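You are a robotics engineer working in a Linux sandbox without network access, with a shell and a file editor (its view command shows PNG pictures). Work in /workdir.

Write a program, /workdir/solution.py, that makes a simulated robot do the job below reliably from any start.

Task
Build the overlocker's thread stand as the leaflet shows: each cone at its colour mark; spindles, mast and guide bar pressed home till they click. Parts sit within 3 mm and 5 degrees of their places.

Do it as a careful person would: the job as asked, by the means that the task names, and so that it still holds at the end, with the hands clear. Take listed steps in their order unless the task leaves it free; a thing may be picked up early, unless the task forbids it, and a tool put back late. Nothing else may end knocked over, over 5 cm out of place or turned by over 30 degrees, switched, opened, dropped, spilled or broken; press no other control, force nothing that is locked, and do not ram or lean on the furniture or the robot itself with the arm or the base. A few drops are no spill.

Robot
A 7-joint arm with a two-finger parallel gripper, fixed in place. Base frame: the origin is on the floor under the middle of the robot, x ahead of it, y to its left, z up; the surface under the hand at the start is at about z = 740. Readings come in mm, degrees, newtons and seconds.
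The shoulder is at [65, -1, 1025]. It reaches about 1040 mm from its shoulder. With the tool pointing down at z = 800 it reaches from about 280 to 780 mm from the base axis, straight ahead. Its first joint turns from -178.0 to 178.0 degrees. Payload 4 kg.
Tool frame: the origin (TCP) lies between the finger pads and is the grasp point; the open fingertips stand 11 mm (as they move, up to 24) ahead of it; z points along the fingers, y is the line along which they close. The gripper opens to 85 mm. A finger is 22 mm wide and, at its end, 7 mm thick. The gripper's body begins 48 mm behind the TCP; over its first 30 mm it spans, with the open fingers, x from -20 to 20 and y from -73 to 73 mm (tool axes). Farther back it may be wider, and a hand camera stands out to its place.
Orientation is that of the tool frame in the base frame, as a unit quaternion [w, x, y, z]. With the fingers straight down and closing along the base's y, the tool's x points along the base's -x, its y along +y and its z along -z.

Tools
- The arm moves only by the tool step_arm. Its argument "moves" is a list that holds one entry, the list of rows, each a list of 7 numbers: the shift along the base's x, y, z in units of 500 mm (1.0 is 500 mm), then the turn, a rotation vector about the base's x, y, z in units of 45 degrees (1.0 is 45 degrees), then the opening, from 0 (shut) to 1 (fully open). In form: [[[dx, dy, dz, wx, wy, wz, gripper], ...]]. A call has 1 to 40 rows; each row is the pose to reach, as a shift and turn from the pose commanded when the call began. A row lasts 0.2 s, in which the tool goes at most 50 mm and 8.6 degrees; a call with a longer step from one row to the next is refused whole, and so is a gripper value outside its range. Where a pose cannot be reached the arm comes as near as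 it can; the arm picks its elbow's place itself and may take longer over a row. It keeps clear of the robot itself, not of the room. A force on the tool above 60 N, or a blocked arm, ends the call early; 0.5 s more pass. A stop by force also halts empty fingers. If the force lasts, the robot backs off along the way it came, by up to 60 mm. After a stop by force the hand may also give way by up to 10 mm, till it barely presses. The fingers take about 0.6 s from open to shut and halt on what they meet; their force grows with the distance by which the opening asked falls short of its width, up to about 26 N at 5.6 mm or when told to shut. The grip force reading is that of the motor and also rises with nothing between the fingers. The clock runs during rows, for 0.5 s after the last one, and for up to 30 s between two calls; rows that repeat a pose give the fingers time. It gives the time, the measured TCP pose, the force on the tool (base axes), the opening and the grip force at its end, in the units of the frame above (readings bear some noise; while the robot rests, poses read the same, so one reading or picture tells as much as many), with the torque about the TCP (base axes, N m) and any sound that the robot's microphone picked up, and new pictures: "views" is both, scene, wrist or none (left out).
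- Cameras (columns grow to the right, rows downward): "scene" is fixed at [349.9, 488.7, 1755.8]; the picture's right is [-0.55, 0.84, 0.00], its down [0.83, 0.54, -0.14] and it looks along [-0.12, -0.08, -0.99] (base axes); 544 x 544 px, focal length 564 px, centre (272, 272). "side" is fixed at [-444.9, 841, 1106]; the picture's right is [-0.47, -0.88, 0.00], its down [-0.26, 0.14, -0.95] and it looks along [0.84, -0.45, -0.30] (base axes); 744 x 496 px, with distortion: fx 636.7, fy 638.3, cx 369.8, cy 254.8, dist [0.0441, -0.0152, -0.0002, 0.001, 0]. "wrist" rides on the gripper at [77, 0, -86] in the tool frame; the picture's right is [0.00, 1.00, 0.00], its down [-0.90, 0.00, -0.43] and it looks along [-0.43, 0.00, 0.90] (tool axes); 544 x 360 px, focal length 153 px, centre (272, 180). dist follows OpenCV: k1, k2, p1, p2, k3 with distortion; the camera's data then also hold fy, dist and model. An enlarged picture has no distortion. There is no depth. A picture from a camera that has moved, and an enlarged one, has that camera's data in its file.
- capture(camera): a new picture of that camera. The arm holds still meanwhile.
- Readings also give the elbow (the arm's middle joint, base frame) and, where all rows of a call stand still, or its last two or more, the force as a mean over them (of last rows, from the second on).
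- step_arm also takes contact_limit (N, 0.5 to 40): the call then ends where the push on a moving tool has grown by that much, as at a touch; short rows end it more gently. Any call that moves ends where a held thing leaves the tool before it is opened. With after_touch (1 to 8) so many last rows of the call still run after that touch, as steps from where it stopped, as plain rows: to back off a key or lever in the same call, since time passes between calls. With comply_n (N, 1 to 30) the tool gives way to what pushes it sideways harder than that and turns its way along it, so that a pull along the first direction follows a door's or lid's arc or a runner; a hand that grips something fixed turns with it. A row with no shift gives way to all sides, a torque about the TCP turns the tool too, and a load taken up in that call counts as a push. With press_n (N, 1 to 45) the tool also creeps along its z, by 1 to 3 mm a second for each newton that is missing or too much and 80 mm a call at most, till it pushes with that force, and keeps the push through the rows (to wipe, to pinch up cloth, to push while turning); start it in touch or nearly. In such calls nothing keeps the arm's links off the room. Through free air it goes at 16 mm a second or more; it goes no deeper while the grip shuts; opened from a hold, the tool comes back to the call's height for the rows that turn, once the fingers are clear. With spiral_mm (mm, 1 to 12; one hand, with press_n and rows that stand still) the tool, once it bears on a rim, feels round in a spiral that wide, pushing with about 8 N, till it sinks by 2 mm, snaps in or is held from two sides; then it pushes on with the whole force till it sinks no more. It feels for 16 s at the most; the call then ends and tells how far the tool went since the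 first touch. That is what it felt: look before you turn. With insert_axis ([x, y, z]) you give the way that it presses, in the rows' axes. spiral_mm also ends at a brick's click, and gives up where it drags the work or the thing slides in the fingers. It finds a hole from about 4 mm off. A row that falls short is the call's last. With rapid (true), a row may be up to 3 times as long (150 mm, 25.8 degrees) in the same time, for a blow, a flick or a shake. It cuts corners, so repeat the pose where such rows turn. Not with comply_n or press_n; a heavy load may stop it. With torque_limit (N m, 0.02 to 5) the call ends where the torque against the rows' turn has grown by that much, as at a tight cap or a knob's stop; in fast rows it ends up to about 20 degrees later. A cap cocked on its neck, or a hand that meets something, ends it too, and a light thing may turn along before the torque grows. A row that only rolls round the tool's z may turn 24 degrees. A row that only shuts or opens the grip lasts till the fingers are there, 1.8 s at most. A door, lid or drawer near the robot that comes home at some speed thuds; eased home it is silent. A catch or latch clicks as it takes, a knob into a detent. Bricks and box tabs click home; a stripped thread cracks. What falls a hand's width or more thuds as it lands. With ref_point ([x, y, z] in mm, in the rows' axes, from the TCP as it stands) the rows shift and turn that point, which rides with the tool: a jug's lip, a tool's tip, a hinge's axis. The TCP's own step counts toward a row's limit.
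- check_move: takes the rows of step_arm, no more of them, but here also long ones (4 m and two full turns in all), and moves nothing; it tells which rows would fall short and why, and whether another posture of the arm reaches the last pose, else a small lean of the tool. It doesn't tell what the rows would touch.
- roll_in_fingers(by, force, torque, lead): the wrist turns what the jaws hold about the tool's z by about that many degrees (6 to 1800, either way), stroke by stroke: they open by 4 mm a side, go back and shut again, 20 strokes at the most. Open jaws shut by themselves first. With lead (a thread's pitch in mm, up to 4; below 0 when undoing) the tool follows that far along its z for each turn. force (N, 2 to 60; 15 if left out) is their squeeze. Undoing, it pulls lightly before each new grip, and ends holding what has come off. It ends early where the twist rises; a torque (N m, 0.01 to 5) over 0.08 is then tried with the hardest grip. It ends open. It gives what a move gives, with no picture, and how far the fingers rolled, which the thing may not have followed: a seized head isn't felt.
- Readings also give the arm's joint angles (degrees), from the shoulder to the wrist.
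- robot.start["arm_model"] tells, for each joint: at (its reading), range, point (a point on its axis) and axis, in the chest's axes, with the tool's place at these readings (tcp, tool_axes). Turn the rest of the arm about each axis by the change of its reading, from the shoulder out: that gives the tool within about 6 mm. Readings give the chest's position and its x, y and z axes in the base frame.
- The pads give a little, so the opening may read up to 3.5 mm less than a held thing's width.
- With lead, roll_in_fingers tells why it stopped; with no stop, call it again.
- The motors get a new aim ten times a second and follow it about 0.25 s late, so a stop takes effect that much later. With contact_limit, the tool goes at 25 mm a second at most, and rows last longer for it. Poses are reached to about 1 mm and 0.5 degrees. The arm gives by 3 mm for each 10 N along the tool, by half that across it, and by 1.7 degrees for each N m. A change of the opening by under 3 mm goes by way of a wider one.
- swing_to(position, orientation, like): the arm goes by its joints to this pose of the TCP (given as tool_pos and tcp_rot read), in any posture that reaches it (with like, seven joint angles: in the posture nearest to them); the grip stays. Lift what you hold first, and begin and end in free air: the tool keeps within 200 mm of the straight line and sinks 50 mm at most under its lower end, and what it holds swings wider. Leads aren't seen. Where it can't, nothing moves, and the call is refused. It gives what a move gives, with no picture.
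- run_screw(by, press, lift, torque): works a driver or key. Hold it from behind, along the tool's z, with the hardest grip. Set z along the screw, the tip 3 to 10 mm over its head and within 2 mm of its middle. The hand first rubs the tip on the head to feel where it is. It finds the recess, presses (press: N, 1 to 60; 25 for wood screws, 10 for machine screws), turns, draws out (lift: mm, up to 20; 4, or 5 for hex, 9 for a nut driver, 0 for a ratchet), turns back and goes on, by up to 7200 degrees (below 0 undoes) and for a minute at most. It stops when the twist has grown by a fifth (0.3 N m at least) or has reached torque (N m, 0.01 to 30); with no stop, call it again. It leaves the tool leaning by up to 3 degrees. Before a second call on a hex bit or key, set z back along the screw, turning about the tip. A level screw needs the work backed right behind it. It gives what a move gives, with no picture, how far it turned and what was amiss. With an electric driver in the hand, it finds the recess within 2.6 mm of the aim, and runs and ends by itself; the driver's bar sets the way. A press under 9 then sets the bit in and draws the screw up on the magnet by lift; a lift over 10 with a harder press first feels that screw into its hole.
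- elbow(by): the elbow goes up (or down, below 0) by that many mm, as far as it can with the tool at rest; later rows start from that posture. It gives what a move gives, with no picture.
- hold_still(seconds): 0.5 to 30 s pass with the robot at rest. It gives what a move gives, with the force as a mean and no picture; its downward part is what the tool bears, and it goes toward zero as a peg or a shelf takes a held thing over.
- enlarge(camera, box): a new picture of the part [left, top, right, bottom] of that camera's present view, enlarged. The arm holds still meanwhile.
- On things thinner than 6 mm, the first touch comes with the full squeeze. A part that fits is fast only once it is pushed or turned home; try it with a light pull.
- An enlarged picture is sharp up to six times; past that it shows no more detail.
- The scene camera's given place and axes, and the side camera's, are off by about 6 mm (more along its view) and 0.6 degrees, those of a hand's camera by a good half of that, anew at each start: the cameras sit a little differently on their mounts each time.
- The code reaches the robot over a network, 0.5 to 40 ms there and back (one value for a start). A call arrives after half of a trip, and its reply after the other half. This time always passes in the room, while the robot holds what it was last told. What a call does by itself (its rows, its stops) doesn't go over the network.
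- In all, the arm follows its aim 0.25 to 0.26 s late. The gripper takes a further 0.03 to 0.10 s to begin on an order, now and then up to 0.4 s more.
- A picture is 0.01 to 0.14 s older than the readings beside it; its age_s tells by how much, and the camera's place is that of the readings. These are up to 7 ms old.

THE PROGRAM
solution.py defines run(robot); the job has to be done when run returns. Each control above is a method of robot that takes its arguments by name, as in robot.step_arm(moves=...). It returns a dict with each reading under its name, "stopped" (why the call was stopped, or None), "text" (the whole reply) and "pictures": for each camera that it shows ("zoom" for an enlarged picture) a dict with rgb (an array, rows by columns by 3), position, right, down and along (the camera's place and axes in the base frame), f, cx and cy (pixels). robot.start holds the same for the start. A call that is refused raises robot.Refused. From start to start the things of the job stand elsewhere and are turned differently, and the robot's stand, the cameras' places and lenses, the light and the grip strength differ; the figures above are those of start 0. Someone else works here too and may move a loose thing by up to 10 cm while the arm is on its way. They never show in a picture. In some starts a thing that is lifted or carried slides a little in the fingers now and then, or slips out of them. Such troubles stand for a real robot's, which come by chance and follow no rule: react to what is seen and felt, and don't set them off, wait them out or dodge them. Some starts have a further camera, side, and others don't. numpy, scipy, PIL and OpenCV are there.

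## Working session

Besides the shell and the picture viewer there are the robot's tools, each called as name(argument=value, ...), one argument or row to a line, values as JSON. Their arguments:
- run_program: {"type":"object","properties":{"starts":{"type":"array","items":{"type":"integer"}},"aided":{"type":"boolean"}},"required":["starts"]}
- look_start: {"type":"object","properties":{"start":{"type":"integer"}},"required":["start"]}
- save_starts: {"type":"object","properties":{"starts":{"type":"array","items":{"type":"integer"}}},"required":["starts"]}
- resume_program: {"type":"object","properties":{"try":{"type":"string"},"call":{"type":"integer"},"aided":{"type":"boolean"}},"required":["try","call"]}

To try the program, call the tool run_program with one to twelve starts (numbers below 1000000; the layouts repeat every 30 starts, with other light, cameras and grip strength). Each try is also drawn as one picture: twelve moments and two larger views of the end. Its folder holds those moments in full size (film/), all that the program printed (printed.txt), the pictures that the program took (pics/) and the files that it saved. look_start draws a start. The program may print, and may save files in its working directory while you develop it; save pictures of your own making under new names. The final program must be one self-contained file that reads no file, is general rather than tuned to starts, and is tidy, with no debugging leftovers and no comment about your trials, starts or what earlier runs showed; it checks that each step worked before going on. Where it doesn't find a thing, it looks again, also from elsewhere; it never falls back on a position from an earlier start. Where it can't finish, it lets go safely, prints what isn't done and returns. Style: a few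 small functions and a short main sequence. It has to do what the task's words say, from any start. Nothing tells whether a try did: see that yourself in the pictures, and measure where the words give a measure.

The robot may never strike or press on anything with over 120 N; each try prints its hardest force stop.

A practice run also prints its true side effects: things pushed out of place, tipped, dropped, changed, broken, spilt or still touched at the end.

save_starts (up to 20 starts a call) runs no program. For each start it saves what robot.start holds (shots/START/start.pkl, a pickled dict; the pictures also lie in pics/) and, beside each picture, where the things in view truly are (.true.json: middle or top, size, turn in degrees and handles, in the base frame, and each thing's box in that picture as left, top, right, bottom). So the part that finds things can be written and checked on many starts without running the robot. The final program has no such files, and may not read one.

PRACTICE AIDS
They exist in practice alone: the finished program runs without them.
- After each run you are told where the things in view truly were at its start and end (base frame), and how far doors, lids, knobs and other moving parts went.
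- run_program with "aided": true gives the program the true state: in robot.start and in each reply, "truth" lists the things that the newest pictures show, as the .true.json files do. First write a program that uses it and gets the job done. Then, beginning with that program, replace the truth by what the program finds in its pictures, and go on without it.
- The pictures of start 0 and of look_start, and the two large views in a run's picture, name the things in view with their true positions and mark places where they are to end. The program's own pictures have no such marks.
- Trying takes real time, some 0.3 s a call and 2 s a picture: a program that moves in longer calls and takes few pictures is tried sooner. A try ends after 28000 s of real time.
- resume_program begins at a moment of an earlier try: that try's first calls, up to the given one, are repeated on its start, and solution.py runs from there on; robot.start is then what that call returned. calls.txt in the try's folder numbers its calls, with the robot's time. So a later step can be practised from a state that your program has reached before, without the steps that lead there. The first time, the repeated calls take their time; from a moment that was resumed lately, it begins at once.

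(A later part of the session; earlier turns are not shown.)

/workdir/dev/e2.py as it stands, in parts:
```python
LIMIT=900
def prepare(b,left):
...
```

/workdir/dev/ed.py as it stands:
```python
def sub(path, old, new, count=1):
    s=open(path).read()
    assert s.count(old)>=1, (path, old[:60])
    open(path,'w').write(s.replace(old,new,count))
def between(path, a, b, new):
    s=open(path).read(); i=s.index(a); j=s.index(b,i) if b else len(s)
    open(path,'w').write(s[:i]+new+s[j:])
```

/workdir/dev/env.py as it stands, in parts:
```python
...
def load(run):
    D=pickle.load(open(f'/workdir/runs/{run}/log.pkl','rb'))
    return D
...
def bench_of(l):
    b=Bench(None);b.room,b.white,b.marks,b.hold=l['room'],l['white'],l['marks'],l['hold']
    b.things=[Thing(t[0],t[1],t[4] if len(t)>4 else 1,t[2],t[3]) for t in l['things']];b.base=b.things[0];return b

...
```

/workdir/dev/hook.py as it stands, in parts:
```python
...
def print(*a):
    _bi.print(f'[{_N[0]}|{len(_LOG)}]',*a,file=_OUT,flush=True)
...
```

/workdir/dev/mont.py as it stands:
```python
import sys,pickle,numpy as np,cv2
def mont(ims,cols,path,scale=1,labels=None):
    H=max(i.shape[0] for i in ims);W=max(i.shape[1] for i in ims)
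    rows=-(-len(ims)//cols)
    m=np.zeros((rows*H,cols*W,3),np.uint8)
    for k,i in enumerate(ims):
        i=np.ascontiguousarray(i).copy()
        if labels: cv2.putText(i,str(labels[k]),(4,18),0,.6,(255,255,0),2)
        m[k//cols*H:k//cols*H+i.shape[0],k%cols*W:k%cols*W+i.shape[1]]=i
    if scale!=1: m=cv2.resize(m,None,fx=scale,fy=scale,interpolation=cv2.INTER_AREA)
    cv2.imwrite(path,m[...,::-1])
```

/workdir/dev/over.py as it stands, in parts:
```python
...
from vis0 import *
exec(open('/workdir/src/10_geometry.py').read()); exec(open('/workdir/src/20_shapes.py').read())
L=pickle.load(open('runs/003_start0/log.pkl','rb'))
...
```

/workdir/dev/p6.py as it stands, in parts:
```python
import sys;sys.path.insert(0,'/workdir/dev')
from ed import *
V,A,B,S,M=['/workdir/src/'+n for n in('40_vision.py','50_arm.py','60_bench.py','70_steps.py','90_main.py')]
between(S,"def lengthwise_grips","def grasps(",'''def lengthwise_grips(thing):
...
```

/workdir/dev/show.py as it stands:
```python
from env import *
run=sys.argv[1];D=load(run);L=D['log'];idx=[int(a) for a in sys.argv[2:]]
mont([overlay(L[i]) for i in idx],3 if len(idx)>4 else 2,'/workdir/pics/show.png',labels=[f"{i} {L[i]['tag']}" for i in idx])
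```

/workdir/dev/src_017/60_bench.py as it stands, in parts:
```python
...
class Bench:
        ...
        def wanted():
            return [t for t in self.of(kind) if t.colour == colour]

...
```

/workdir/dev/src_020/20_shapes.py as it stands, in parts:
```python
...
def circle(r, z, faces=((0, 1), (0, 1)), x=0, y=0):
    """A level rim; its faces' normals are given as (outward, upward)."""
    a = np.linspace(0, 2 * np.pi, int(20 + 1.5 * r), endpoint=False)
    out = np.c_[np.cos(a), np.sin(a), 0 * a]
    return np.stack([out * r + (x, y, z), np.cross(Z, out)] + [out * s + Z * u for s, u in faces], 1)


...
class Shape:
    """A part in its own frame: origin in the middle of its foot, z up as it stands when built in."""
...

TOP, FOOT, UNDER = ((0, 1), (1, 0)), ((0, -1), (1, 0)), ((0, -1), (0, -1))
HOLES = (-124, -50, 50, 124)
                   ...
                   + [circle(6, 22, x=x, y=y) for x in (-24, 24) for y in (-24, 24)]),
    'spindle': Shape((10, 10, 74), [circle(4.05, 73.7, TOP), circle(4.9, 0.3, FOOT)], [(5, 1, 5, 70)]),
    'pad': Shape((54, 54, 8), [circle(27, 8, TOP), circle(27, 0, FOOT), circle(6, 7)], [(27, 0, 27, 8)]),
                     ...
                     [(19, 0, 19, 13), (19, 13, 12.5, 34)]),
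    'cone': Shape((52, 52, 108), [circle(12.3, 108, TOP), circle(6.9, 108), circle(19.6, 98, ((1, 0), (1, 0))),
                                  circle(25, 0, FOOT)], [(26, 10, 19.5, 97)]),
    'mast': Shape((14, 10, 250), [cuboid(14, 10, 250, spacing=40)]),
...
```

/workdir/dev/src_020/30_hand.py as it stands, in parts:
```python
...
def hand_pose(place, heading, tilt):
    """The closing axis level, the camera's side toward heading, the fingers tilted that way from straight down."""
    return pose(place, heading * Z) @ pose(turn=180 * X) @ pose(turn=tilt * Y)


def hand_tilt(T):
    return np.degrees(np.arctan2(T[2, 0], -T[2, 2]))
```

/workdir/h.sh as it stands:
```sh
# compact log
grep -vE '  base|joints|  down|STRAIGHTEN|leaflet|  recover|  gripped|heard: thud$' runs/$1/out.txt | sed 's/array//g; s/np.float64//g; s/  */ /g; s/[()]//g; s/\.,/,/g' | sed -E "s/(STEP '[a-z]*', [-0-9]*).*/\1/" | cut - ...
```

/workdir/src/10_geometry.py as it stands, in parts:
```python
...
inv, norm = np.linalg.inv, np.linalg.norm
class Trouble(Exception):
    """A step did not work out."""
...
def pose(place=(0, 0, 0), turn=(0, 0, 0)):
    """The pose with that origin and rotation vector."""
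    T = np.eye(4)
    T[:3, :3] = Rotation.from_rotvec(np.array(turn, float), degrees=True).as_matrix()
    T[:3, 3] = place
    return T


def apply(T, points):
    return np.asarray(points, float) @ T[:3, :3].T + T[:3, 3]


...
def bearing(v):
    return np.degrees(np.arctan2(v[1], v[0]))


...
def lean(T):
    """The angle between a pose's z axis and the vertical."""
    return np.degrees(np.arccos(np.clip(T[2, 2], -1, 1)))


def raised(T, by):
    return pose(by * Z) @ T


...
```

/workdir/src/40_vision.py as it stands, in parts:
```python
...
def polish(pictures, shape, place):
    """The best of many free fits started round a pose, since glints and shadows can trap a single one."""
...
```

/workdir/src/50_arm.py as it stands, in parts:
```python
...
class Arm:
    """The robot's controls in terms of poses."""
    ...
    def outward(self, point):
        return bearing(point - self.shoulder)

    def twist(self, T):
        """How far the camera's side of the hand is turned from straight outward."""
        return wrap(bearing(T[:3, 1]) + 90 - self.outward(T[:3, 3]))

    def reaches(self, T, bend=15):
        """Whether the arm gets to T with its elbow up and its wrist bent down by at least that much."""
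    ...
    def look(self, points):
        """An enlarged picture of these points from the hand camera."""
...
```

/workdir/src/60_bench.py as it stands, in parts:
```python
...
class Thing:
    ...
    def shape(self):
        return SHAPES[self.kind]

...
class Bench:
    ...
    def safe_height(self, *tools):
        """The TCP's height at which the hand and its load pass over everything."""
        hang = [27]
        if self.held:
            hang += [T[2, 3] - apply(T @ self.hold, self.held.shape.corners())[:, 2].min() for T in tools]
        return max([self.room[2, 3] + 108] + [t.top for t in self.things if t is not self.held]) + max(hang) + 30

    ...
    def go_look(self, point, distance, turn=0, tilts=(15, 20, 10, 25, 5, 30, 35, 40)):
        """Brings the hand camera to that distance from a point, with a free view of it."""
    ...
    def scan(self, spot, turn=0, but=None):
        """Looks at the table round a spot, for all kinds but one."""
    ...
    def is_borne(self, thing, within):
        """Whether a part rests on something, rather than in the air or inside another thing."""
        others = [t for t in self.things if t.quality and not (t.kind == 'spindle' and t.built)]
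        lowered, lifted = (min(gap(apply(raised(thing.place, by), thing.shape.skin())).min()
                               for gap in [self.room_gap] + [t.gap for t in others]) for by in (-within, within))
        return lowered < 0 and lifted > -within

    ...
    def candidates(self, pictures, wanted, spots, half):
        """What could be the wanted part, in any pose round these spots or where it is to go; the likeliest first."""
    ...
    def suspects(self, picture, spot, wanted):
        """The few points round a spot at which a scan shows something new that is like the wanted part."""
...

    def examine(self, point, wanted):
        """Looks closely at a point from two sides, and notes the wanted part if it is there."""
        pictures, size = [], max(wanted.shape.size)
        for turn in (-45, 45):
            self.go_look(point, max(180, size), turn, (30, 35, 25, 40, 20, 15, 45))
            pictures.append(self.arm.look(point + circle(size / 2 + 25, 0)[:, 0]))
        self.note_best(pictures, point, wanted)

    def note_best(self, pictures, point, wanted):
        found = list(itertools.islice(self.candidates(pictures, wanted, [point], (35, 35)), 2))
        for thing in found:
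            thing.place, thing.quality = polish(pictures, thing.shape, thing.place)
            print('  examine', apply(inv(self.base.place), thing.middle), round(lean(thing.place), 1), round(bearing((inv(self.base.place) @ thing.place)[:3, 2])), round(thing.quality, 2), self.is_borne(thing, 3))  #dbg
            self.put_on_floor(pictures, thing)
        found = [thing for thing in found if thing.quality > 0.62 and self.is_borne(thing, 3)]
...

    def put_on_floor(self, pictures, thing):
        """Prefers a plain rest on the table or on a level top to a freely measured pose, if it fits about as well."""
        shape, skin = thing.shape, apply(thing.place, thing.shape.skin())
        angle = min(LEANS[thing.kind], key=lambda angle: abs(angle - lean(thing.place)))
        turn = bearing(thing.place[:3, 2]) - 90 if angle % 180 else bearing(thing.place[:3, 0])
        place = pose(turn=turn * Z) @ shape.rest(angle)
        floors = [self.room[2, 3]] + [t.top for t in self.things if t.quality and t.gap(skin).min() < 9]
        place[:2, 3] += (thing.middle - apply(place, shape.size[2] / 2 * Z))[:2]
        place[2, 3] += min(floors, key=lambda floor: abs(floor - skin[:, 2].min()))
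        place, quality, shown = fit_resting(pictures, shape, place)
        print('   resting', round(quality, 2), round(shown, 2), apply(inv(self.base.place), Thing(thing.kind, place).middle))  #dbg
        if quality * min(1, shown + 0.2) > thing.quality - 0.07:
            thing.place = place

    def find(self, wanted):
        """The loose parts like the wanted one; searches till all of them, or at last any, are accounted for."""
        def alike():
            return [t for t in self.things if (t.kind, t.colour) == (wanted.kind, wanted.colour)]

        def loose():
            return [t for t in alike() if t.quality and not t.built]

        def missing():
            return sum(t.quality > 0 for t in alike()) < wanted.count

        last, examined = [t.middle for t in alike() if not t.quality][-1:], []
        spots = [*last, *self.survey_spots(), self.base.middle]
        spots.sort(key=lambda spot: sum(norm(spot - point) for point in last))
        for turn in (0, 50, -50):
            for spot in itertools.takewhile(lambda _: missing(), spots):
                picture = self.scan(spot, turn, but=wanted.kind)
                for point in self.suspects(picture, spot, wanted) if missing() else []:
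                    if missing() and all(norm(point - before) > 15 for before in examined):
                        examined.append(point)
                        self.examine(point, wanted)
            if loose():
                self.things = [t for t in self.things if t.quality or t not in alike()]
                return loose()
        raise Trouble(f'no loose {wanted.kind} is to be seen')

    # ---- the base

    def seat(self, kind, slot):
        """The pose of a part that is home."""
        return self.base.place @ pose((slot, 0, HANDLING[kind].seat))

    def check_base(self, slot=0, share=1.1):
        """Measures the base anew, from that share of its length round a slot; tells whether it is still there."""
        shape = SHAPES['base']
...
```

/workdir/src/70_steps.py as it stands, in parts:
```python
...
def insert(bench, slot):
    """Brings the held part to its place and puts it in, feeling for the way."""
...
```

```bash
cd /workdir; cat > dev/p7.py <<'E'
import sys;sys.path.insert(0,'/workdir/dev')
from ed import *
V,A,B,S,M=['/workdir/src/'+n for n in('40_vision.py','50_arm.py','60_bench.py','70_steps.py','90_main.py')]
sub('/workdir/src/20_shapes.py',"    'spindle': Shape((10, 10, 74), [circle(4.05, 73.7, TOP), circle(4.9, 0.3, FOOT)], [(5, 1, 5, 70)]),",
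"    'spindle': Shape((10, 10, 74), [circle(4.05, 73.7, TOP), circle(4.9, 0.3, SIDE), circle(4.05, 0.3, UNDER)],\n                     [(5, 1, 5, 70)]),")
sub('/workdir/src/20_shapes.py',"TOP, FOOT, UNDER = ((0, 1), (1, 0)), ((0, -1), (1, 0)), ((0, -1), (0, -1))","TOP, SIDE, FOOT, UNDER = ((0, 1), (1, 0)), ((1, 0), (1, 0)), ((0, -1), (1, 0)), ((0, -1), (0, -1))")
sub('/workdir/src/20_shapes.py',"""circle(19.6, 98, ((1, 0), (1, 0))),
""","""circle(19.6, 98, SIDE),
""")
between(B,"    def examine","    def put_on_floor",'''    def examine(self, point, wanted):
        """Looks closely at a point from two sides; returns what may be the wanted part there."""
        pictures, size = [], max(wanted.shape.size)
        for turn in (-45, 45):
            self.go_look(point, max(180, size), turn, (30, 35, 25, 40, 20, 15, 45))
            pictures.append(self.arm.look(point + circle(size / 2 + 25, 0)[:, 0]))
        found = list(itertools.islice(self.candidates(pictures, wanted, [point], (35, 35)), 2))
        for thing in found:
            thing.place, thing.quality = polish(pictures, thing.shape, thing.place)
            print('  examine', apply(inv(self.base.place), thing.middle), round(lean(thing.place), 1), round(bearing((inv(self.base.place) @ thing.place)[:3, 2])), round(thing.quality, 2), self.is_borne(thing, 3))  #dbg
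            self.put_on_floor(pictures, thing)
        return [thing for thing in found if self.is_borne(thing, 3)]

''')
between(B,"        for turn in (0, 50, -50):\n            for spot in itertools.takewhile","    # ---- the base",'''        for turn in (0, 50, -50):
            for spot in itertools.takewhile(lambda _: missing(), spots):
                picture = self.scan(spot, turn, but=wanted.kind)
                for point in self.suspects(picture, spot, wanted) if missing() else []:
                    if missing() and all(norm(point - before) > 15 for before in examined):
                        examined.append(point)
                        seen += self.examine(point, wanted)
                        accept(0.62)
            accept(0.5)
            if loose():
                self.things = [t for t in self.things if t.quality or t not in alike()]
                return loose()
        raise Trouble(f'no loose {wanted.kind} is to be seen')

''')
sub(B,"        last, examined = [t.middle for t in alike() if not t.quality][-1:], []\n",'''        def accept(least):
            best = max(seen, key=lambda t: t.quality, default=None)
            if best and best.quality > least and missing():
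                self.things.append(best)
                seen[:] = [t for t in seen if norm(t.middle - best.middle) > 20]

        last, examined, seen = [t.middle for t in alike() if not t.quality][-1:], [], []
''')
E
python3 dev/p7.py; sed -i 's/^SEED=.*/SEED=1;GROUPS=[(0,1,2,3),(4,8,12),(7,11,15)]/' dev/e2.py; sed -i 's/^LIMIT=900/LIMIT=1000/' dev/e2.py; sh mk.sh dev/e2.py
```

```text
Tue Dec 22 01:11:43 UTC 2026
```

run_program(
  starts=[14,15],
  aided=true,
)

```text
start 14: the program ran to its end; ended at 659 s after 193 calls; force stops 0; side effects: none; picture: runs/022_start14/film.png
truly, at the start (base frame, mm): thread stand base middle [391.0, 552.0, 752.0], turned -43.0 degrees; felt pad middle [54.0, 642.0, 744.0], turned 27.0 degrees; cone adapter middle [274.0, 530.0, 757.0], turned 141.0 degrees; yellow thread cone middle [548.0, 282.0, 794.0], turned 123.0 degrees; felt pad middle [146.0, 561.0, 744.0], turned 23.0 degrees; cone adapter middle [347.0, 280.0, 757.0], turned 41.0 degrees; red thread cone middle [188.0, 761.0, 794.0], turned 37.0 degrees; felt pad middle [263.0, 840.0, 744.0], turned 127.0 degrees; cone adapter middle [323.0, 484.0, 757.0], turned -72.0 degrees; black thread cone middle [254.0, 708.0, 794.0], turned 135.0 degrees; felt pad middle [137.0, 695.0, 744.0], turned -31.0 degrees; cone adapter middle [390.0, 218.0, 757.0], turned 100.0 degrees; white thread cone middle [657.0, 364.0, 794.0], turned 3.0 degrees; spindle middle [415.0, 258.0, 781.0], turned 135.0 degrees; spindle middle [449.0, 292.0, 781.0], turned 135.0 degrees; spindle middle [449.0, 224.0, 781.0], turned 135.0 degrees
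truly, at the end (base frame, mm): thread stand base middle [391.0, 552.0, 752.0], turned -43.0 degrees; felt pad middle [54.0, 642.0, 744.0], turned 27.0 degrees; cone adapter middle [274.0, 530.0, 757.0], turned 141.0 degrees; yellow thread cone middle [548.0, 282.0, 794.0], turned 123.0 degrees; felt pad middle [146.0, 561.0, 744.0], turned 23.0 degrees; cone adapter middle [347.0, 280.0, 757.0], turned 41.0 degrees; red thread cone middle [188.0, 761.0, 794.0], turned 37.0 degrees; felt pad middle [263.0, 840.0, 744.0], turned 127.0 degrees; cone adapter middle [323.0, 484.0, 757.0], turned -72.0 degrees; black thread cone middle [254.0, 708.0, 794.0], turned 135.0 degrees; felt pad middle [137.0, 695.0, 744.0], turned -31.0 degrees; cone adapter middle [390.0, 218.0, 757.0], turned 100.0 degrees; white thread cone middle [657.0, 364.0, 794.0], turned 3.0 degrees; spindle middle [415.0, 258.0, 781.0], turned 135.0 degrees; spindle middle [300.0, 637.0, 790.0], turned 27.0 degrees; spindle middle [449.0, 224.0, 781.0], turned 135.0 degrees

start 15: the program ran to its end; ended at 2188 s after 723 calls; force stops 0; side effects: none; picture: runs/022_start15/film.png
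truly, at the start (base frame, mm): thread stand base middle [349.0, 518.0, 752.0], turned -45.0 degrees; felt pad middle [-1.0, 571.0, 744.0], turned 133.0 degrees; cone adapter middle [133.0, 585.0, 757.0], turned 109.0 degrees; yellow thread cone middle [521.0, 263.0, 794.0], turned 148.0 degrees; felt pad middle [88.0, 505.0, 744.0], turned -120.0 degrees; cone adapter middle [253.0, 463.0, 757.0], turned 147.0 degrees; red thread cone middle [132.0, 701.0, 794.0], turned 42.0 degrees; felt pad middle [190.0, 536.0, 744.0], turned -66.0 degrees; cone adapter middle [350.0, 363.0, 757.0], turned 153.0 degrees; black thread cone middle [242.0, 766.0, 794.0], turned -42.0 degrees; felt pad middle [65.0, 632.0, 744.0], turned -80.0 degrees; cone adapter middle [320.0, 221.0, 757.0], turned 31.0 degrees; white thread cone middle [621.0, 349.0, 794.0], turned 131.0 degrees; spindle middle [380.0, 223.0, 781.0], turned 135.0 degrees; spindle middle [414.0, 257.0, 781.0], turned 135.0 degrees; spindle middle [414.0, 189.0, 781.0], turned 135.0 degrees
truly, at the end (base frame, mm): thread stand base middle [349.0, 518.0, 752.0], turned -45.0 degrees; felt pad middle [436.0, 431.0, 768.0], turned 95.0 degrees; cone adapter middle [261.0, 606.0, 789.0], turned 38.0 degrees; yellow thread cone middle [262.0, 607.0, 826.0], turned 56.0 degrees; felt pad middle [88.0, 505.0, 744.0], turned -120.0 degrees; cone adapter middle [293.0, 406.0, 756.0], turned -24.0 degrees; red thread cone middle [132.0, 701.0, 794.0], turned 42.0 degrees; felt pad middle [260.0, 606.0, 768.0], turned -113.0 degrees; cone adapter middle [435.0, 431.0, 789.0], turned -166.0 degrees; black thread cone middle [242.0, 766.0, 794.0], turned -42.0 degrees; felt pad middle [65.0, 632.0, 744.0], turned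 -80.0 degrees; cone adapter middle [320.0, 221.0, 757.0], turned 31.0 degrees; white thread cone middle [434.0, 432.0, 826.0], turned 148.0 degrees; spindle middle [57.0, 569.0, 745.0], turned -1.0 degrees; spindle middle [261.0, 606.0, 789.0], turned 145.0 degrees; spindle middle [384.0, 483.0, 789.0], turned 40.0 degrees
```

```bash
cd /workdir; sh h.sh 022_start14 | cut -c1-170
```

```text
[25|10] STEP 'spindle', -124
[25|10] pick spindle [ 219.6 -150.87 41. ] tilt 15 twist 0 w 10 14 room 12
[29|12] aim spindle 0.78 [-0.29 -0.92 0. ]
[39|12] DROP spindle 12 15 [-123.11 -102.53 202.58]
[39|12] TROUBLE the fingers are empty
[41|12] truth after spindle ['spindle', [ 218, -198, 41.], 0, 'spindle', [-195, -114, 5.], 90, 'spindle', [ 267, -200, 41.], 0]
[41|12] STEP 'spindle', -124
[43|13] suspects [[-194, -112, 6.], 91, 0.49, [-100, -221, 16.], 90, 0.45]
[47|15] examine [-195.21 -115.34 5.94] 87.8 -165 0.77 True
[47|15] resting 0.72 1.0 [-195.62 -115.3 4.92]
[47|15] pick spindle [-195.62 -115.3 4.92] tilt -30 twist 69 w 10 14 room 3
[51|17] aim spindle 0.86 [0.23 0.05 0. ]
[62|19] hold [0.6 0.35 0.03] [ 0.03 -0.46 0.11] 0.89 0.89 10.0 
[63|19] TROUBLE the fingers are empty
[65|19] truth after spindle ['spindle', [ 219, -198, 41.], 0, 'spindle', [-124, 1, 50.], 0, 'spindle', [ 267, -200, 41.], 0]
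[65|19] STEP 'spindle', -124
[69|20] suspects [[-124, -0, 59.], 2, 0.68, [ -85, -157, 28.], 90, 0.45]
[75|22] examine [-123.89 -0.39 52.08] 0.8 -151 0.76 False
[75|22] resting 0.53 1.0 [-124.11 -0.55 60.7 ]
[83|25] suspects [[-121, -1, 60.], 2, 0.67]
[85|26] suspects [[-371, 179, 35.], 1, 0.64, [-125, 4, 27.], 89, 0.59, [-388, 82, 5.], 88, 0.46, [-363, 165, 5.], 90, 0.42]
[95|30] examine [-154.64 -3.69 22.77] 88.4 90 0.5 False
[95|30] resting 0.27 1.0 [-154.2 -4.77 28.92]
[95|30] examine [-139.81 34.14 23.56] 94.7 2 0.37 False
[95|30] resting 0.18 1.0 [-137.47 31.21 28.92]
[107|35] suspects [[ 21, -272, 35.], 5, 0.45, [ 8, -45, 17.], 90, 0.44]
[111|37] examine [ -25.7 -232.83 21.64] 90.3 175 0.45 False
[111|37] resting 0.3 0.92 [ -23.22 -231.32 4.92]
[119|39] examine [ 7.27 -35.03 24.75] 96.0 179 0.46 False
[119|39] resting 0.44 1.0 [ 6.54 -36.15 28.92]
[121|40] suspects [[-392, -45, 4.], 87, 0.49]
[125|42] examine [-361.03 -16.76 0.46] 107.5 -91 0.53 False
[125|42] resting 0.48 0.89 [-361.08 -18.88 4.92]
[127|43] suspects [[218, 58, 48.], 1, 0.42]
[131|45] examine [179.68 66.04 6.48] 90.0 -3 0.72 False
[131|45] resting 0.71 1.0 [179.66 66.47 4.92]
[133|46] suspects [[ 406, -191, 5.], 88, 0.5, [ 392, -140, 5.], 88, 0.46, [125, -45, 17.], 92, 0.4]
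[149|52] pick spindle [-361.08 -18.88 4.92] tilt -30 twist 138 w 10 14 room 5
[153|54] aim spindle 0 [0. 0. 0.]
[153|54] TROUBLE the spindle is no longer where it was
[155|54] STEP 'spindle', -124
[156|54] !! step_arm out of reach, approached as far as the arm can: row 5 row 5: joint 4 at its end 1 is at the shoulder; short by 5.0 mm and 7.0 degrees
[156|54] TROUBLE step_arm was refused: row 1 steps farther than a row can; nothing moved
[158|54] STEP 'spindle', -124
[159|54] !! step_arm out of reach, approached as far as the arm can: row 6 row 6: joint 4 at its end 1 is at the shoulder; short by 3.0 mm and 6.0 degrees
[159|54] TROUBLE step_arm was refused: the rows must be a list of 1 to 40 entries
[159|54] GAVE UP step_arm was refused: the rows must be a list of 1 to 40 entries
[161|54] STEP 'pad', -124
[161|54] pick pad [-282.21 -69. 4. ] tilt 15 twist 0 w 54 14 room 16
[162|54] !! step_arm out of reach, approached as far as the arm can: row 2 row 2: joint 4 at its end 1 is at the shoulder; short by 2.0 mm and 6.0 degrees
[162|54] TROUBLE the arm was stopped on its way
[164|54] STEP 'pad', -124
[164|54] pick pad [-282.21 -69. 4. ] tilt 15 twist 0 w 54 14 room 16
[165|54] !! step_arm out of reach, approached as far as the arm can: row 2 row 2: joint 4 at its end 1 is at the shoulder; short by 2.0 mm and 6.0 degrees
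[165|54] TROUBLE the arm was stopped on its way
[167|54] STEP 'pad', -124
[167|54] pick pad [-282.21 -69. 4. ] tilt 15 twist 0 w 54 14 room 16
[168|54] !! step_arm out of reach, approached as far as the arm can: row 2 row 2: joint 4 at its end 1 is at the shoulder; short by 2.0 mm and 6.0 degrees
[168|54] TROUBLE the arm was stopped on its way
[170|54] STEP 'pad', -124
[170|54] pick pad [-282.21 -69. 4. ] tilt 15 twist 0 w 54 14 room 16
[171|54] !! step_arm out of reach, approached as far as the arm can: row 2 row 2: joint 4 at its end 1 is at the shoulder; short by 3.0 mm and 7.0 degrees
[171|54] TROUBLE the arm was stopped on its way
[173|54] STEP 'pad', -124
[173|54] pick pad [-282.21 -69. 4. ] tilt 15 twist 0 w 54 14 room 16
[174|54] !! step_arm out of reach, approached as far as the arm can: row 2 row 2: joint 4 at its end 1 is at the shoulder; short by 3.0 mm and 6.0 degrees
[174|54] TROUBLE the arm was stopped on its way
[174|54] GAVE UP the arm was stopped on its way
[176|54] STEP 'pad', 124
[176|54] pick pad [-282.21 -69. 4. ] tilt 15 twist 0 w 54 14 room 16
[177|54] !! step_arm out of reach, approached as far as the arm can: row 1 row 1: joint 4 at its end 1 is at the shoulder; short by 2.0 mm and 6.0 degrees
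[177|54] TROUBLE the arm was stopped on its way
[179|54] STEP 'pad', 124
[179|54] pick pad [-282.21 -69. 4. ] tilt 15 twist 0 w 54 14 room 16
[180|54] !! step_arm out of reach, approached as far as the arm can: row 2 row 2: joint 4 at its end 1 is at the shoulder; short by 3.0 mm and 6.0 degrees
[180|54] TROUBLE the arm was stopped on its way
[182|54] STEP 'pad', 124
[182|54] pick pad [-282.21 -69. 4. ] tilt 15 twist 0 w 54 14 room 16
[183|54] !! step_arm out of reach, approached as far as the arm can: row 2 row 2: joint 4 at its end 1 is at the shoulder; short by 2.0 mm and 6.0 degrees
[183|54] TROUBLE the arm was stopped on its way
[185|54] STEP 'pad', 124
[185|54] pick pad [-282.21 -69. 4. ] tilt 15 twist 0 w 54 14 room 16
[186|54] !! step_arm out of reach, approached as far as the arm can: row 2 row 2: joint 4 at its end 1 is at the shoulder; short by 3.0 mm and 6.0 degrees
[186|54] TROUBLE the arm was stopped on its way
[188|54] STEP 'pad', 124
[188|54] pick pad [-282.21 -69. 4. ] tilt 15 twist 0 w 54 14 room 16
[189|54] !! step_arm out of reach, approached as far as the arm can: row 2 row 2: joint 4 at its end 1 is at the shoulder; short by 2.0 mm and 6.0 degrees
[189|54] TROUBLE the arm was stopped on its way
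[189|54] GAVE UP the arm was stopped on its way
[191|54] The thread stand is built.
```

```bash
cd /workdir; sh h.sh 022_start15 | grep -v "suspects \[\]" | cut -c1-150
```

```text
[25|10] STEP 'spindle', -124
[25|10] pick spindle [ 231.85 -184.78 41. ] tilt 10 twist 0 w 10 14 room 10
[29|12] aim spindle 0.73 [-0.85 -0.59 0. ]
[40|12] DROP spindle 16 19 [-125.37 -102.06 201.15]
[40|12] TROUBLE the fingers are empty
[42|12] truth after spindle ['spindle', [-156, -48, 5.], 90, 'spindle', [ 231, -137, 41.], 0, 'spindle', [ 280, -185, 41.], 0]
[42|12] STEP 'spindle', -124
[44|13] suspects [[-156, -50, 5.], 89, 0.53, [-32, -39, 28.], 91, 0.51, [ 29, -161, 28.], 87, 0.4]
[62|20] suspects [[-155, -46, 6.], 89, 0.58, [ -21, -292, 35.], 3, 0.47, [ 36, -43, 16.], 90, 0.4]
[78|25] suspects [[-156, -50, 4.], 91, 0.55, [-353, -39, 5.], 91, 0.49]
[82|27] examine [-351.49 -52. 57.08] 5.0 106 0.5 False
[82|27] resting 0.38 1.0 [-351.98 -48.84 36.7 ]
[84|28] suspects [[-155, -47, 6.], 90, 0.59, [-146, -46, 26.], 96, 0.51]
[88|30] examine [-155.82 -44.97 -26.94] 95.6 -19 0.53 False
[88|30] resting 0.47 1.0 [-154.35 -44.28 4.92]
[92|31] suspects [[-150, -92, 6.], 91, 0.62, [-354, 89, 5.], 88, 0.57, [-386, 170, 5.], 84, 0.45, [-357, 144, 36.], 4, 0.43]
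[98|33] examine [-157.45 -54.88 25.31] 93.7 -18 0.57 False
[98|33] resting 0.35 0.86 [-158.06 -55.76 28.92]
[104|35] examine [-361.24 86.95 29.17] 6.6 -70 0.43 False
[104|35] resting 0.39 0.93 [-361.51 86.93 36.7 ]
[114|40] suspects [[ 279, -285, 35.], 6, 0.55, [129, -44, 28.], 91, 0.52, [ 404, -175, 4.], 88, 0.43]
[117|41] !! step_arm out of reach, approached as far as the arm can: row 4 row 4: the arm would meet the robot's body; short by 3.0 mm and 2.0 degrees
[117|41] TROUBLE the arm was stopped on its way
[119|41] STEP 'spindle', -124
[121|42] suspects [[-150, -91, 6.], 90, 0.65, [-354, 93, 5.], 90, 0.55, [-157, -52, 8.], 93, 0.46, [-385, 169, 6.], 85, 0.41]
[122|42] TROUBLE the arm was stopped on its way
[124|42] STEP 'spindle', -124
[126|43] suspects [[-354, 92, 6.], 84, 0.65, [-159, -47, 5.], 89, 0.43, [-151, -92, 5.], 91, 0.4]
[134|47] examine [-155.81 -48.65 5.46] 89.4 -20 0.75 True
[134|47] resting 0.73 1.0 [-155.79 -48.49 4.92]
[136|47] pick spindle [ 231.73 -136.97 41. ] tilt 10 twist 0 w 10 14 room 10
[140|49] aim spindle 0.85 [-0.61 -0.42 0. ]
[151|51] hold [-0.72 -0.39 0.83] [-0.34 -0.28 -0.06] 0.95 0.95 10.0 
[157|52] !! step_arm heard: snap
[160|52] STEP 'spindle', -50
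[160|52] pick spindle [ 279.46 -184.87 41. ] tilt 10 twist 0 w 10 14 room 27
[164|54] aim spindle 0.82 [-0.16 0.53 0. ]
[175|54] DROP spindle 8 16 [ 59.66 -128.82 206.05]
[175|54] TROUBLE the fingers are empty
[177|54] truth after spindle ['spindle', [-156, -47, 5.], 90, 'spindle', [-124, 1, 49.], 0, 'spindle', [ 47, -103, 5.], 90]
[177|54] STEP 'spindle', -50
[179|55] suspects [[ 48, -103, 6.], 90, 0.73, [ 124, -262, 37.], 3, 0.54, [ 36, -34, 27.], 90, 0.45, [ 23, -262, 37.], 4, 0.44]
[183|57] examine [ 48.32 -103.35 5.48] 91.2 -30 0.79 True
[183|57] resting 0.76 1.0 [ 48.38 -103.18 4.92]
[185|57] pick spindle [ 278.9 -136.57 41. ] tilt 10 twist 0 w 10 14 room 47
[189|59] aim spindle 0.94 [-0.6 -0.37 0. ]
[201|61] hold [ 0.11 -0.17 0.43] [0.07 0.4 0.01] 0.93 0.93 10.0 
[210|62] press 3 [-49.8 -0.1 16.09] [-0.4 0.3 -0.6]
[211|62] !! step_arm heard: snap
[214|62] STEP 'spindle', 50
[214|62] ASIDE spindle None [-225.95 -231.78 4.92] 90 89
[214|62] pick spindle [ 48.25 -104.45 4.92] tilt -20 twist 47 w 10 14 room 6
[218|64] aim spindle 0.7 [-0.03 0.16 0. ]
[229|64] DROP spindle 24 26 [-226.68 -181.23 73.15]
[229|64] TROUBLE the fingers are empty
[231|64] truth after spindle ['spindle', [-156, -48, 5.], 90, 'spindle', [-124, -0, 49.], 0, 'spindle', [-225, -160, 5.], 90]
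[231|64] STEP 'spindle', 50
[234|65] suspects [[-227, -166, 5.], 88, 0.64, [-352, -55, 5.], 90, 0.51, [-133, -268, 36.], 2, 0.46]
[238|67] examine [-223.92 -159.73 4.58] 86.3 89 0.73 True
[238|67] resting 0.56 1.0 [-224.01 -159.77 4.92]
[238|67] examine [-223.74 -159.7 3.86] 90.9 -91 0.78 True
[238|67] resting 0.71 1.0 [-224.01 -159.77 4.92]
[240|67] pick spindle [-224.01 -159.77 4.92] tilt -20 twist 134 w 10 14 room 4
[244|69] aim spindle 0.97 [1.33 0.58 0. ]
[258|71] hold [ 1.64 -0.21 0.15] [-0.06 0.31 -0.22] 0.86 0.86 9.6 
[264|72] !! step_arm heard: snap
[267|72] STEP 'spindle', 124
[267|72] ASIDE spindle None [-224.96 -233.63 4.92] 90 89
[269|72] pick spindle [-155.08 -49.31 4.92] tilt 10 twist -51 w 74.0 11.0 room 7
[273|74] aim spindle 0.61 [-0.8 0.54 0. ]
[284|74] set down spindle -0.12038796829358489
[291|75] suspects [[-226, -207, 6.], 90, 0.75, [ -73, -274, 38.], 6, 0.53, [-352, -67, 4.], 90, 0.48]
[295|77] examine [-222.58 -197.5 2.59] 89.6 -91 0.75 True
[295|77] resting 0.63 1.0 [-223.41 -197.62 4.92]
[295|77] ASIDE spindle None [-224.96 -233.63 4.92] 90 89
[297|77] pick spindle [-222.58 -197.5 2.59] tilt 10 twist -137 w 74.0 11.0 room 6
[301|79] aim spindle 0 [0. 0. 0.]
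[301|79] TROUBLE the spindle is no longer where it was
[303|79] STEP 'spindle', 124
[305|80] suspects [[-226, -197, 5.], 89, 0.72, [-351, -69, 4.], 91, 0.54, [ -70, -276, 38.], 5, 0.51]
[309|82] examine [-222.76 -197.69 3.4 ] 90.4 -91 0.79 True
[309|82] resting 0.63 1.0 [-223.25 -197.7 4.92]
[309|82] ASIDE spindle None [-224.96 -233.63 4.92] 90 89
[311|82] pick spindle [-222.76 -197.69 3.4 ] tilt -10 twist -137 w 74.0 11.0 room 8
[315|84] aim spindle 0.78 [-1.86 1.17 0. ]
[326|84] DROP spindle 13 28 [-225.59 -197.37 164.35]
[326|84] TROUBLE the fingers are empty
[328|84] truth after spindle ['spindle', [-241, -173, 5.], 90, 'spindle', [-124, -2, 49.], 0, 'spindle', [50, -0, 49.], 0]
[328|84] STEP 'spindle', 124
[330|85] suspects [[-352, -67, 4.], 90, 0.54, [-133, -280, 36.], 3, 0.51, [ -72, -275, 38.], 5, 0.51]
[348|92] suspects [[-244, -175, 16.], 90, 0.65, [-383, -68, 4.], 89, 0.48]
[352|94] examine [-241.35 -172.64 0.42] 90.5 -46 0.68 False
[352|94] resting 0.46 1.0 [-241.25 -174.04 4.92]
[358|96] examine [-361.78 -52.12 45.53] 0.8 105 0.54 False
[358|96] resting 0.52 0.8 [-361.83 -51.87 36.7 ]
[360|97] suspects [[ 80, -290, 36.], 3, 0.58, [ 68, -38, 26.], 92, 0.56, [ 67, -304, 5.], 90, 0.48, [ -6, -44, 16.], 90, 0.48]
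[372|101] examine [ 67.63 -33.69 20.6 ] 91.7 179 0.58 False
[372|101] resting 0.6 1.0 [ 66.98 -36.15 28.92]
[377|102] !! step_arm out of reach, approached as far as the arm can: row 1 row 1: the arm would meet the robot's body; short by 36.0 mm and 0.0 degre
[377|102] TROUBLE the arm was stopped on its way
[379|102] STEP 'spindle', 124
[383|103] suspects [[-132, -283, 36.], 3, 0.53, [-351, -70, 4.], 90, 0.52, [ -73, -278, 38.], 6, 0.51]
[403|110] suspects [[-245, -175, 16.], 90, 0.65, [-353, -40, 5.], 91, 0.51]
[407|112] examine [-239.92 -173.24 5.96] 93.7 -45 0.73 True
[407|112] resting 0.69 1.0 [-239.68 -172.84 4.92]
[407|112] ASIDE spindle None [ 42.76 -99.59 4.92] 90 -1
[409|112] pick spindle [-239.68 -172.84 4.92] tilt -20 twist -2 w 10 14 room 6
[413|114] aim spindle 0 [0. 0. 0.]
[413|114] TROUBLE the spindle is no longer where it was
[415|114] STEP 'spindle', 124
[417|115] suspects [[-242, -175, 6.], 90, 0.71, [-146, -264, 36.], 7, 0.55, [-352, -52, 5.], 90, 0.5, [ -91, -297, 35.], 2, 0.44]
[421|117] examine [-239.91 -172.39 4.75] 88.7 -47 0.71 True
[421|117] resting 0.64 1.0 [-239.75 -172.66 4.92]
[421|117] ASIDE spindle None [ 42.76 -99.59 4.92] 90 -1
[423|117] pick spindle [-239.75 -172.66 4.92] tilt -20 twist -2 w 10 14 room 6
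[427|119] aim spindle 0 [0. 0. 0.]
[427|119] TROUBLE the spindle is no longer where it was
[427|119] GAVE UP the spindle is no longer where it was
[429|119] STEP 'pad', -124
[429|119] pick pad [-122.58 -101.57 4. ] tilt 15 twist 0 w 54 14 room 15
[433|121] aim pad 0.94 [-0.41 -0.23 0. ]
[446|123] hold [0.17 0.03 0.78] [ 0.02 -0.68 0.01] 0.93 0.93 51.7 
[456|124] press 4 [-124.03 -0.49 78.58] [ 0.6 0.2 -0.3]
[461|125] seat [-0.23 -1.16 -0.61] 0.5 0.81
[461|125] STEP 'adapter', -124
[461|125] pick adapter [-205.48 -106.63 17. ] tilt 15 twist 0 w 38 14 room 13
[465|127] aim adapter 1.02 [ 0.11 -0.75 0. ]
[476|127] DROP adapter 9 13 [-125.25 -102.4 164.95]
[476|127] TROUBLE the fingers are empty
[478|127] truth after adapter [' adapter', [-149, -97, 17.], 0, ' adapter', [ -28, -107, 17.], 0, ' adapter', [ 171, -109, 17.], 0, ' adapter', [ 192,
[478|127] STEP 'adapter', -124
[480|128] suspects [[-148, -96, 17.], 0, 1.0, [-148, -96, 17.], 0, 1.0]
[484|130] examine [-148.22 -96.4 16.8 ] 0.2 1 0.99 True
[484|130] resting 0.99 1.0 [-148.22 -96.44 17. ]
[484|130] pick adapter [-148.22 -96.44 17. ] tilt 15 twist 0 w 38 14 room 13
[488|132] aim adapter 1.05 [ 0.08 -0.25 0. ]
[501|134] hold [-0.55 0.9 0.05] [-0.02 0.22 0.01] 0.94 0.94 37.3 
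[511|136] seat [-0.73 0.04 -0.39] 0.1 0.92
[511|136] STEP 'cone', -124
[511|136] pick cone [302.8 -56.81 54. ] tilt 15 twist 0 w 44 14 room 78
[515|138] aim cone 0.88 [ 0.21 -0.26 0. ]
[526|138] DROP cone 15 18 [-121.63 -104.59 220.35]
[526|138] TROUBLE the fingers are empty
[528|138] truth after cone ['ead cone', [-177, -109, 23.], 94, 'ead cone', [-283, -25, 54.], 0, 'ead cone', [-251, 99, 54.], 0, 'ead cone', [312, 75, 
[528|138] STEP 'cone', -124
[530|139] suspects [[-177, -109, 22.], 94, 0.85]
[534|141] examine [-177.14 -109.56 24.86] 98.1 -176 0.78 True
[534|141] resting 0.64 1.0 [-178.07 -109.29 22.79]
[534|141] pick cone [-177.14 -109.56 24.86] tilt -30 twist 56 w 44 14 room 11
[538|143] aim cone 0.62 [-0.03 -0.12 0. ]
[551|145] hold [ 0.92 -0.56 -0.18] [0.08 1.87 0.09] 0.76 0.8 44.8 
[561|147] seat [0.51 0.38 1.89] 0.3 0.85
[561|147] STEP 'pad', 124
[563|147] pick pad [-281.12 -211.89 4. ] tilt 15 twist 0 w 54 14 room 16
[567|149] aim pad 0.95 [-1.89 -0.71 0. ]
[577|149] DROP pad 5 19 [-210.79 -194.66 197.45]
[577|149] TROUBLE the fingers are empty
[579|149] truth after pad ['felt pad', [-280, -209, 4.], 0, 'felt pad', [-172, -195, 4.], 0, 'felt pad', [-123, -2, 28.], 0, 'felt pad', [-279, -122, 
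[579|149] STEP 'pad', 124
[581|150] suspects [[-279, -208, 4.], 0, 0.78, [-278, -209, 7.], 5, 0.92, [ -47, -268, 29.], 80, 0.69, [-276, -130, 26.], 30, 0.46, [-150, -302, 28.],
[585|152] examine [-279.39 -208.3 2.77] 0.9 -110 0.99 True
[585|152] resting 0.88 1.0 [-279.66 -208.55 4. ]
[587|152] pick pad [-279.39 -208.3 2.77] tilt 15 twist 0 w 54 14 room 10
[591|154] aim pad 0.94 [-0.4 -0.2 0. ]
[604|156] hold [ 0.45 0.81 -1.37] [-0.05 -1.26 0. ] 0.94 0.94 51.7 
[614|158] seat [-0.81 0.84 -0.56] 0.3 0.92
[614|158] STEP 'adapter', 124
[614|158] pick adapter [ -27.67 -107.59 17. ] tilt 15 twist -30 w 38 14 room 13
[618|160] aim adapter 1.04 [-0.32 -0.2 0. ]
[631|161] DROP adapter 3 9 [122.89 -26.3 196.85]
[631|161] TROUBLE the fingers are empty
[633|161] truth after adapter [' adapter', [-125, -1, 49.], 0, ' adapter', [ 40, -119, 16.], 106, ' adapter', [ 170, -110, 17.], 0, ' adapter', [ 191,
[633|161] STEP 'adapter', 124
[635|162] suspects [[ 46, -120, 18.], 103, 0.53]
[639|164] examine [ 40.85 -118.51 14.85] 105.5 151 0.84 True
[639|164] resting 0.63 1.0 [ 41. -119.33 17.11]
[641|164] pick adapter [ 171.02 -110.23 17. ] tilt 15 twist -45 w 38 14 room 10
[645|166] aim adapter 1.04 [-0.35 0.03 0. ]
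[658|168] hold [-0.2 1.14 0.37] [0.2 0.31 0.07] 0.94 0.94 36.9 
[668|170] seat [ 0.08 -0.23 -0.38] 0.1 0.9
[668|170] STEP 'cone', 124
[668|170] pick cone [312.96 74.66 54. ] tilt 15 twist 0 w 44 14 room 10
[672|172] aim cone 0.68 [0.21 0.04 0. ]
[683|172] DROP cone 12 16 [ 123.1 -103.88 253.15]
[683|172] TROUBLE the fingers are empty
[685|172] truth after cone ['ead cone', [-124, 0, 86.], 0, ' adapter', [ 41, -119, 16.], 106, 'ead cone', [-282, -26, 54.], 0, 'ead cone', [-251, 98, 
[685|172] STEP 'cone', 124
[687|173] suspects [[186, -87, 54.], 0, 0.81]
[691|175] examine [187.53 -87.74 52.68] 2.4 130 0.72 True
[691|175] resting 0.68 1.0 [186.34 -86.48 54. ]
[693|175] pick cone [186.34 -86.48 54. ] tilt 15 twist 0 w 44 14 room 59
[697|177] aim cone 0.71 [ 0.24 -0.36 0. ]
[710|179] hold [ 0.66 0.26 -1. ] [-0.04 0.4 -0.01] 0.78 0.78 43.7 
[720|181] seat [-2.46 -0.27 2.01] 0.2 0.8
[722|182] seat [0.54 0.69 0.99] 0.2 0.81
[723|183] seat [-1.59 -1.61 -0.63] 0.2 0.73
[723|183] The thread stand is built.
```

```bash
cd /workdir; python3 dev/show.py 022_start15 13 14 73 78 113 118; cat > dev/z6.py <<'E'
from env import *
D=load('022_start14');L=D['log']
class R: start=D['start']
l=L[53];b=bench_of(l);b.arm=arm=Arm(R);B=b.base.place
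T=l['tool'];print(apply(inv(B),T[:3,3]),hand_tilt(T),arm.twist(T),norm(T[:3,3]-arm.links[2]*T[:3,2]-arm.shoulder),sum(arm.links[:2]))
T=raised(T,b.safe_height()-T[2,3])
for tw in range(138,-1,-23):
  for dy in (0,-20,-60):
    U=pose(B[:3,1]*dy)@hand_pose(T[:3,3],arm.outward(T[:3,3])+tw,-30);print(tw,dy,round(norm(U[:3,3]-arm.links[2]*U[:3,2]-arm.shoulder)),arm.reaches(U,-90),end=' | ')
  print()
E
python3 dev/z6.py; grep -n "recover\|STRAIGHTEN" runs/022_start14/out.txt | tail -32 | head -8 | cut -c1-150; grep -n "^15[0-9]\|^16[0-2]" runs/022_start14/calls.txt | cut -c1-250
```

```text
[-360.32  -41.82   66.38] -30.159214600445477 138.08504406645812 663.5668654045176 735.2226706825205
138 0 678 True | 138 -20 665 True | 138 -60 641 True | 
115 0 732 False | 115 -20 720 True | 115 -60 697 True | 
92 0 792 False | 92 -20 780 False | 92 -60 757 False | 
69 0 849 False | 69 -20 837 False | 69 -60 813 False | 
46 0 895 False | 46 -20 882 False | 46 -60 856 False | 
23 0 925 False | 23 -20 911 False | 23 -60 883 False | 
0 0 935 False | 0 -20 920 False | 0 -60 890 False | 
1:[11|4]   STRAIGHTEN [100.6, 59.7, 52.4, 60.1, -19.1, 72.2, -80.2]
10:[39|12]   recover 0.0 [-123.11 -102.53  202.58] emulated
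23:[63|19]   recover 0.0 [-123.84  -23.1   100.68] None
26:[65|19]   STRAIGHTEN [128.4, 69.6, 77.1, 112.0, -134.8, 25.2, 70.5]
28:[71|21]   STRAIGHTEN [110.6, 65.0, 46.8, 58.2, -7.2, 65.0, -85.1]
31:[79|24]   STRAIGHTEN [41.9, 31.7, -32.1, 116.1, 27.0, 24.4, -2.5]
34:[91|29]   STRAIGHTEN [109.9, 51.3, 39.4, 91.4, -9.5, 27.6, -50.8]
39:[97|31]   STRAIGHTEN [107.2, 59.2, 35.3, 55.6, -17.9, 45.3, -25.3]
150:150 600.5 s step_arm
151:151 600.5 s enlarge
152:152 603.1 s step_arm
153:153 603.2 s enlarge
154:154 605.4 s step_arm
155:155 606.7 s step_arm
156:156 609.0 s step_arm
157:157 610.0 s step_arm
158:158 610.9 s step_arm
159:159 613.2 s step_arm
160:160 614.1 s step_arm
161:161 615.1 s step_arm
162:162 617.7 s step_arm
```

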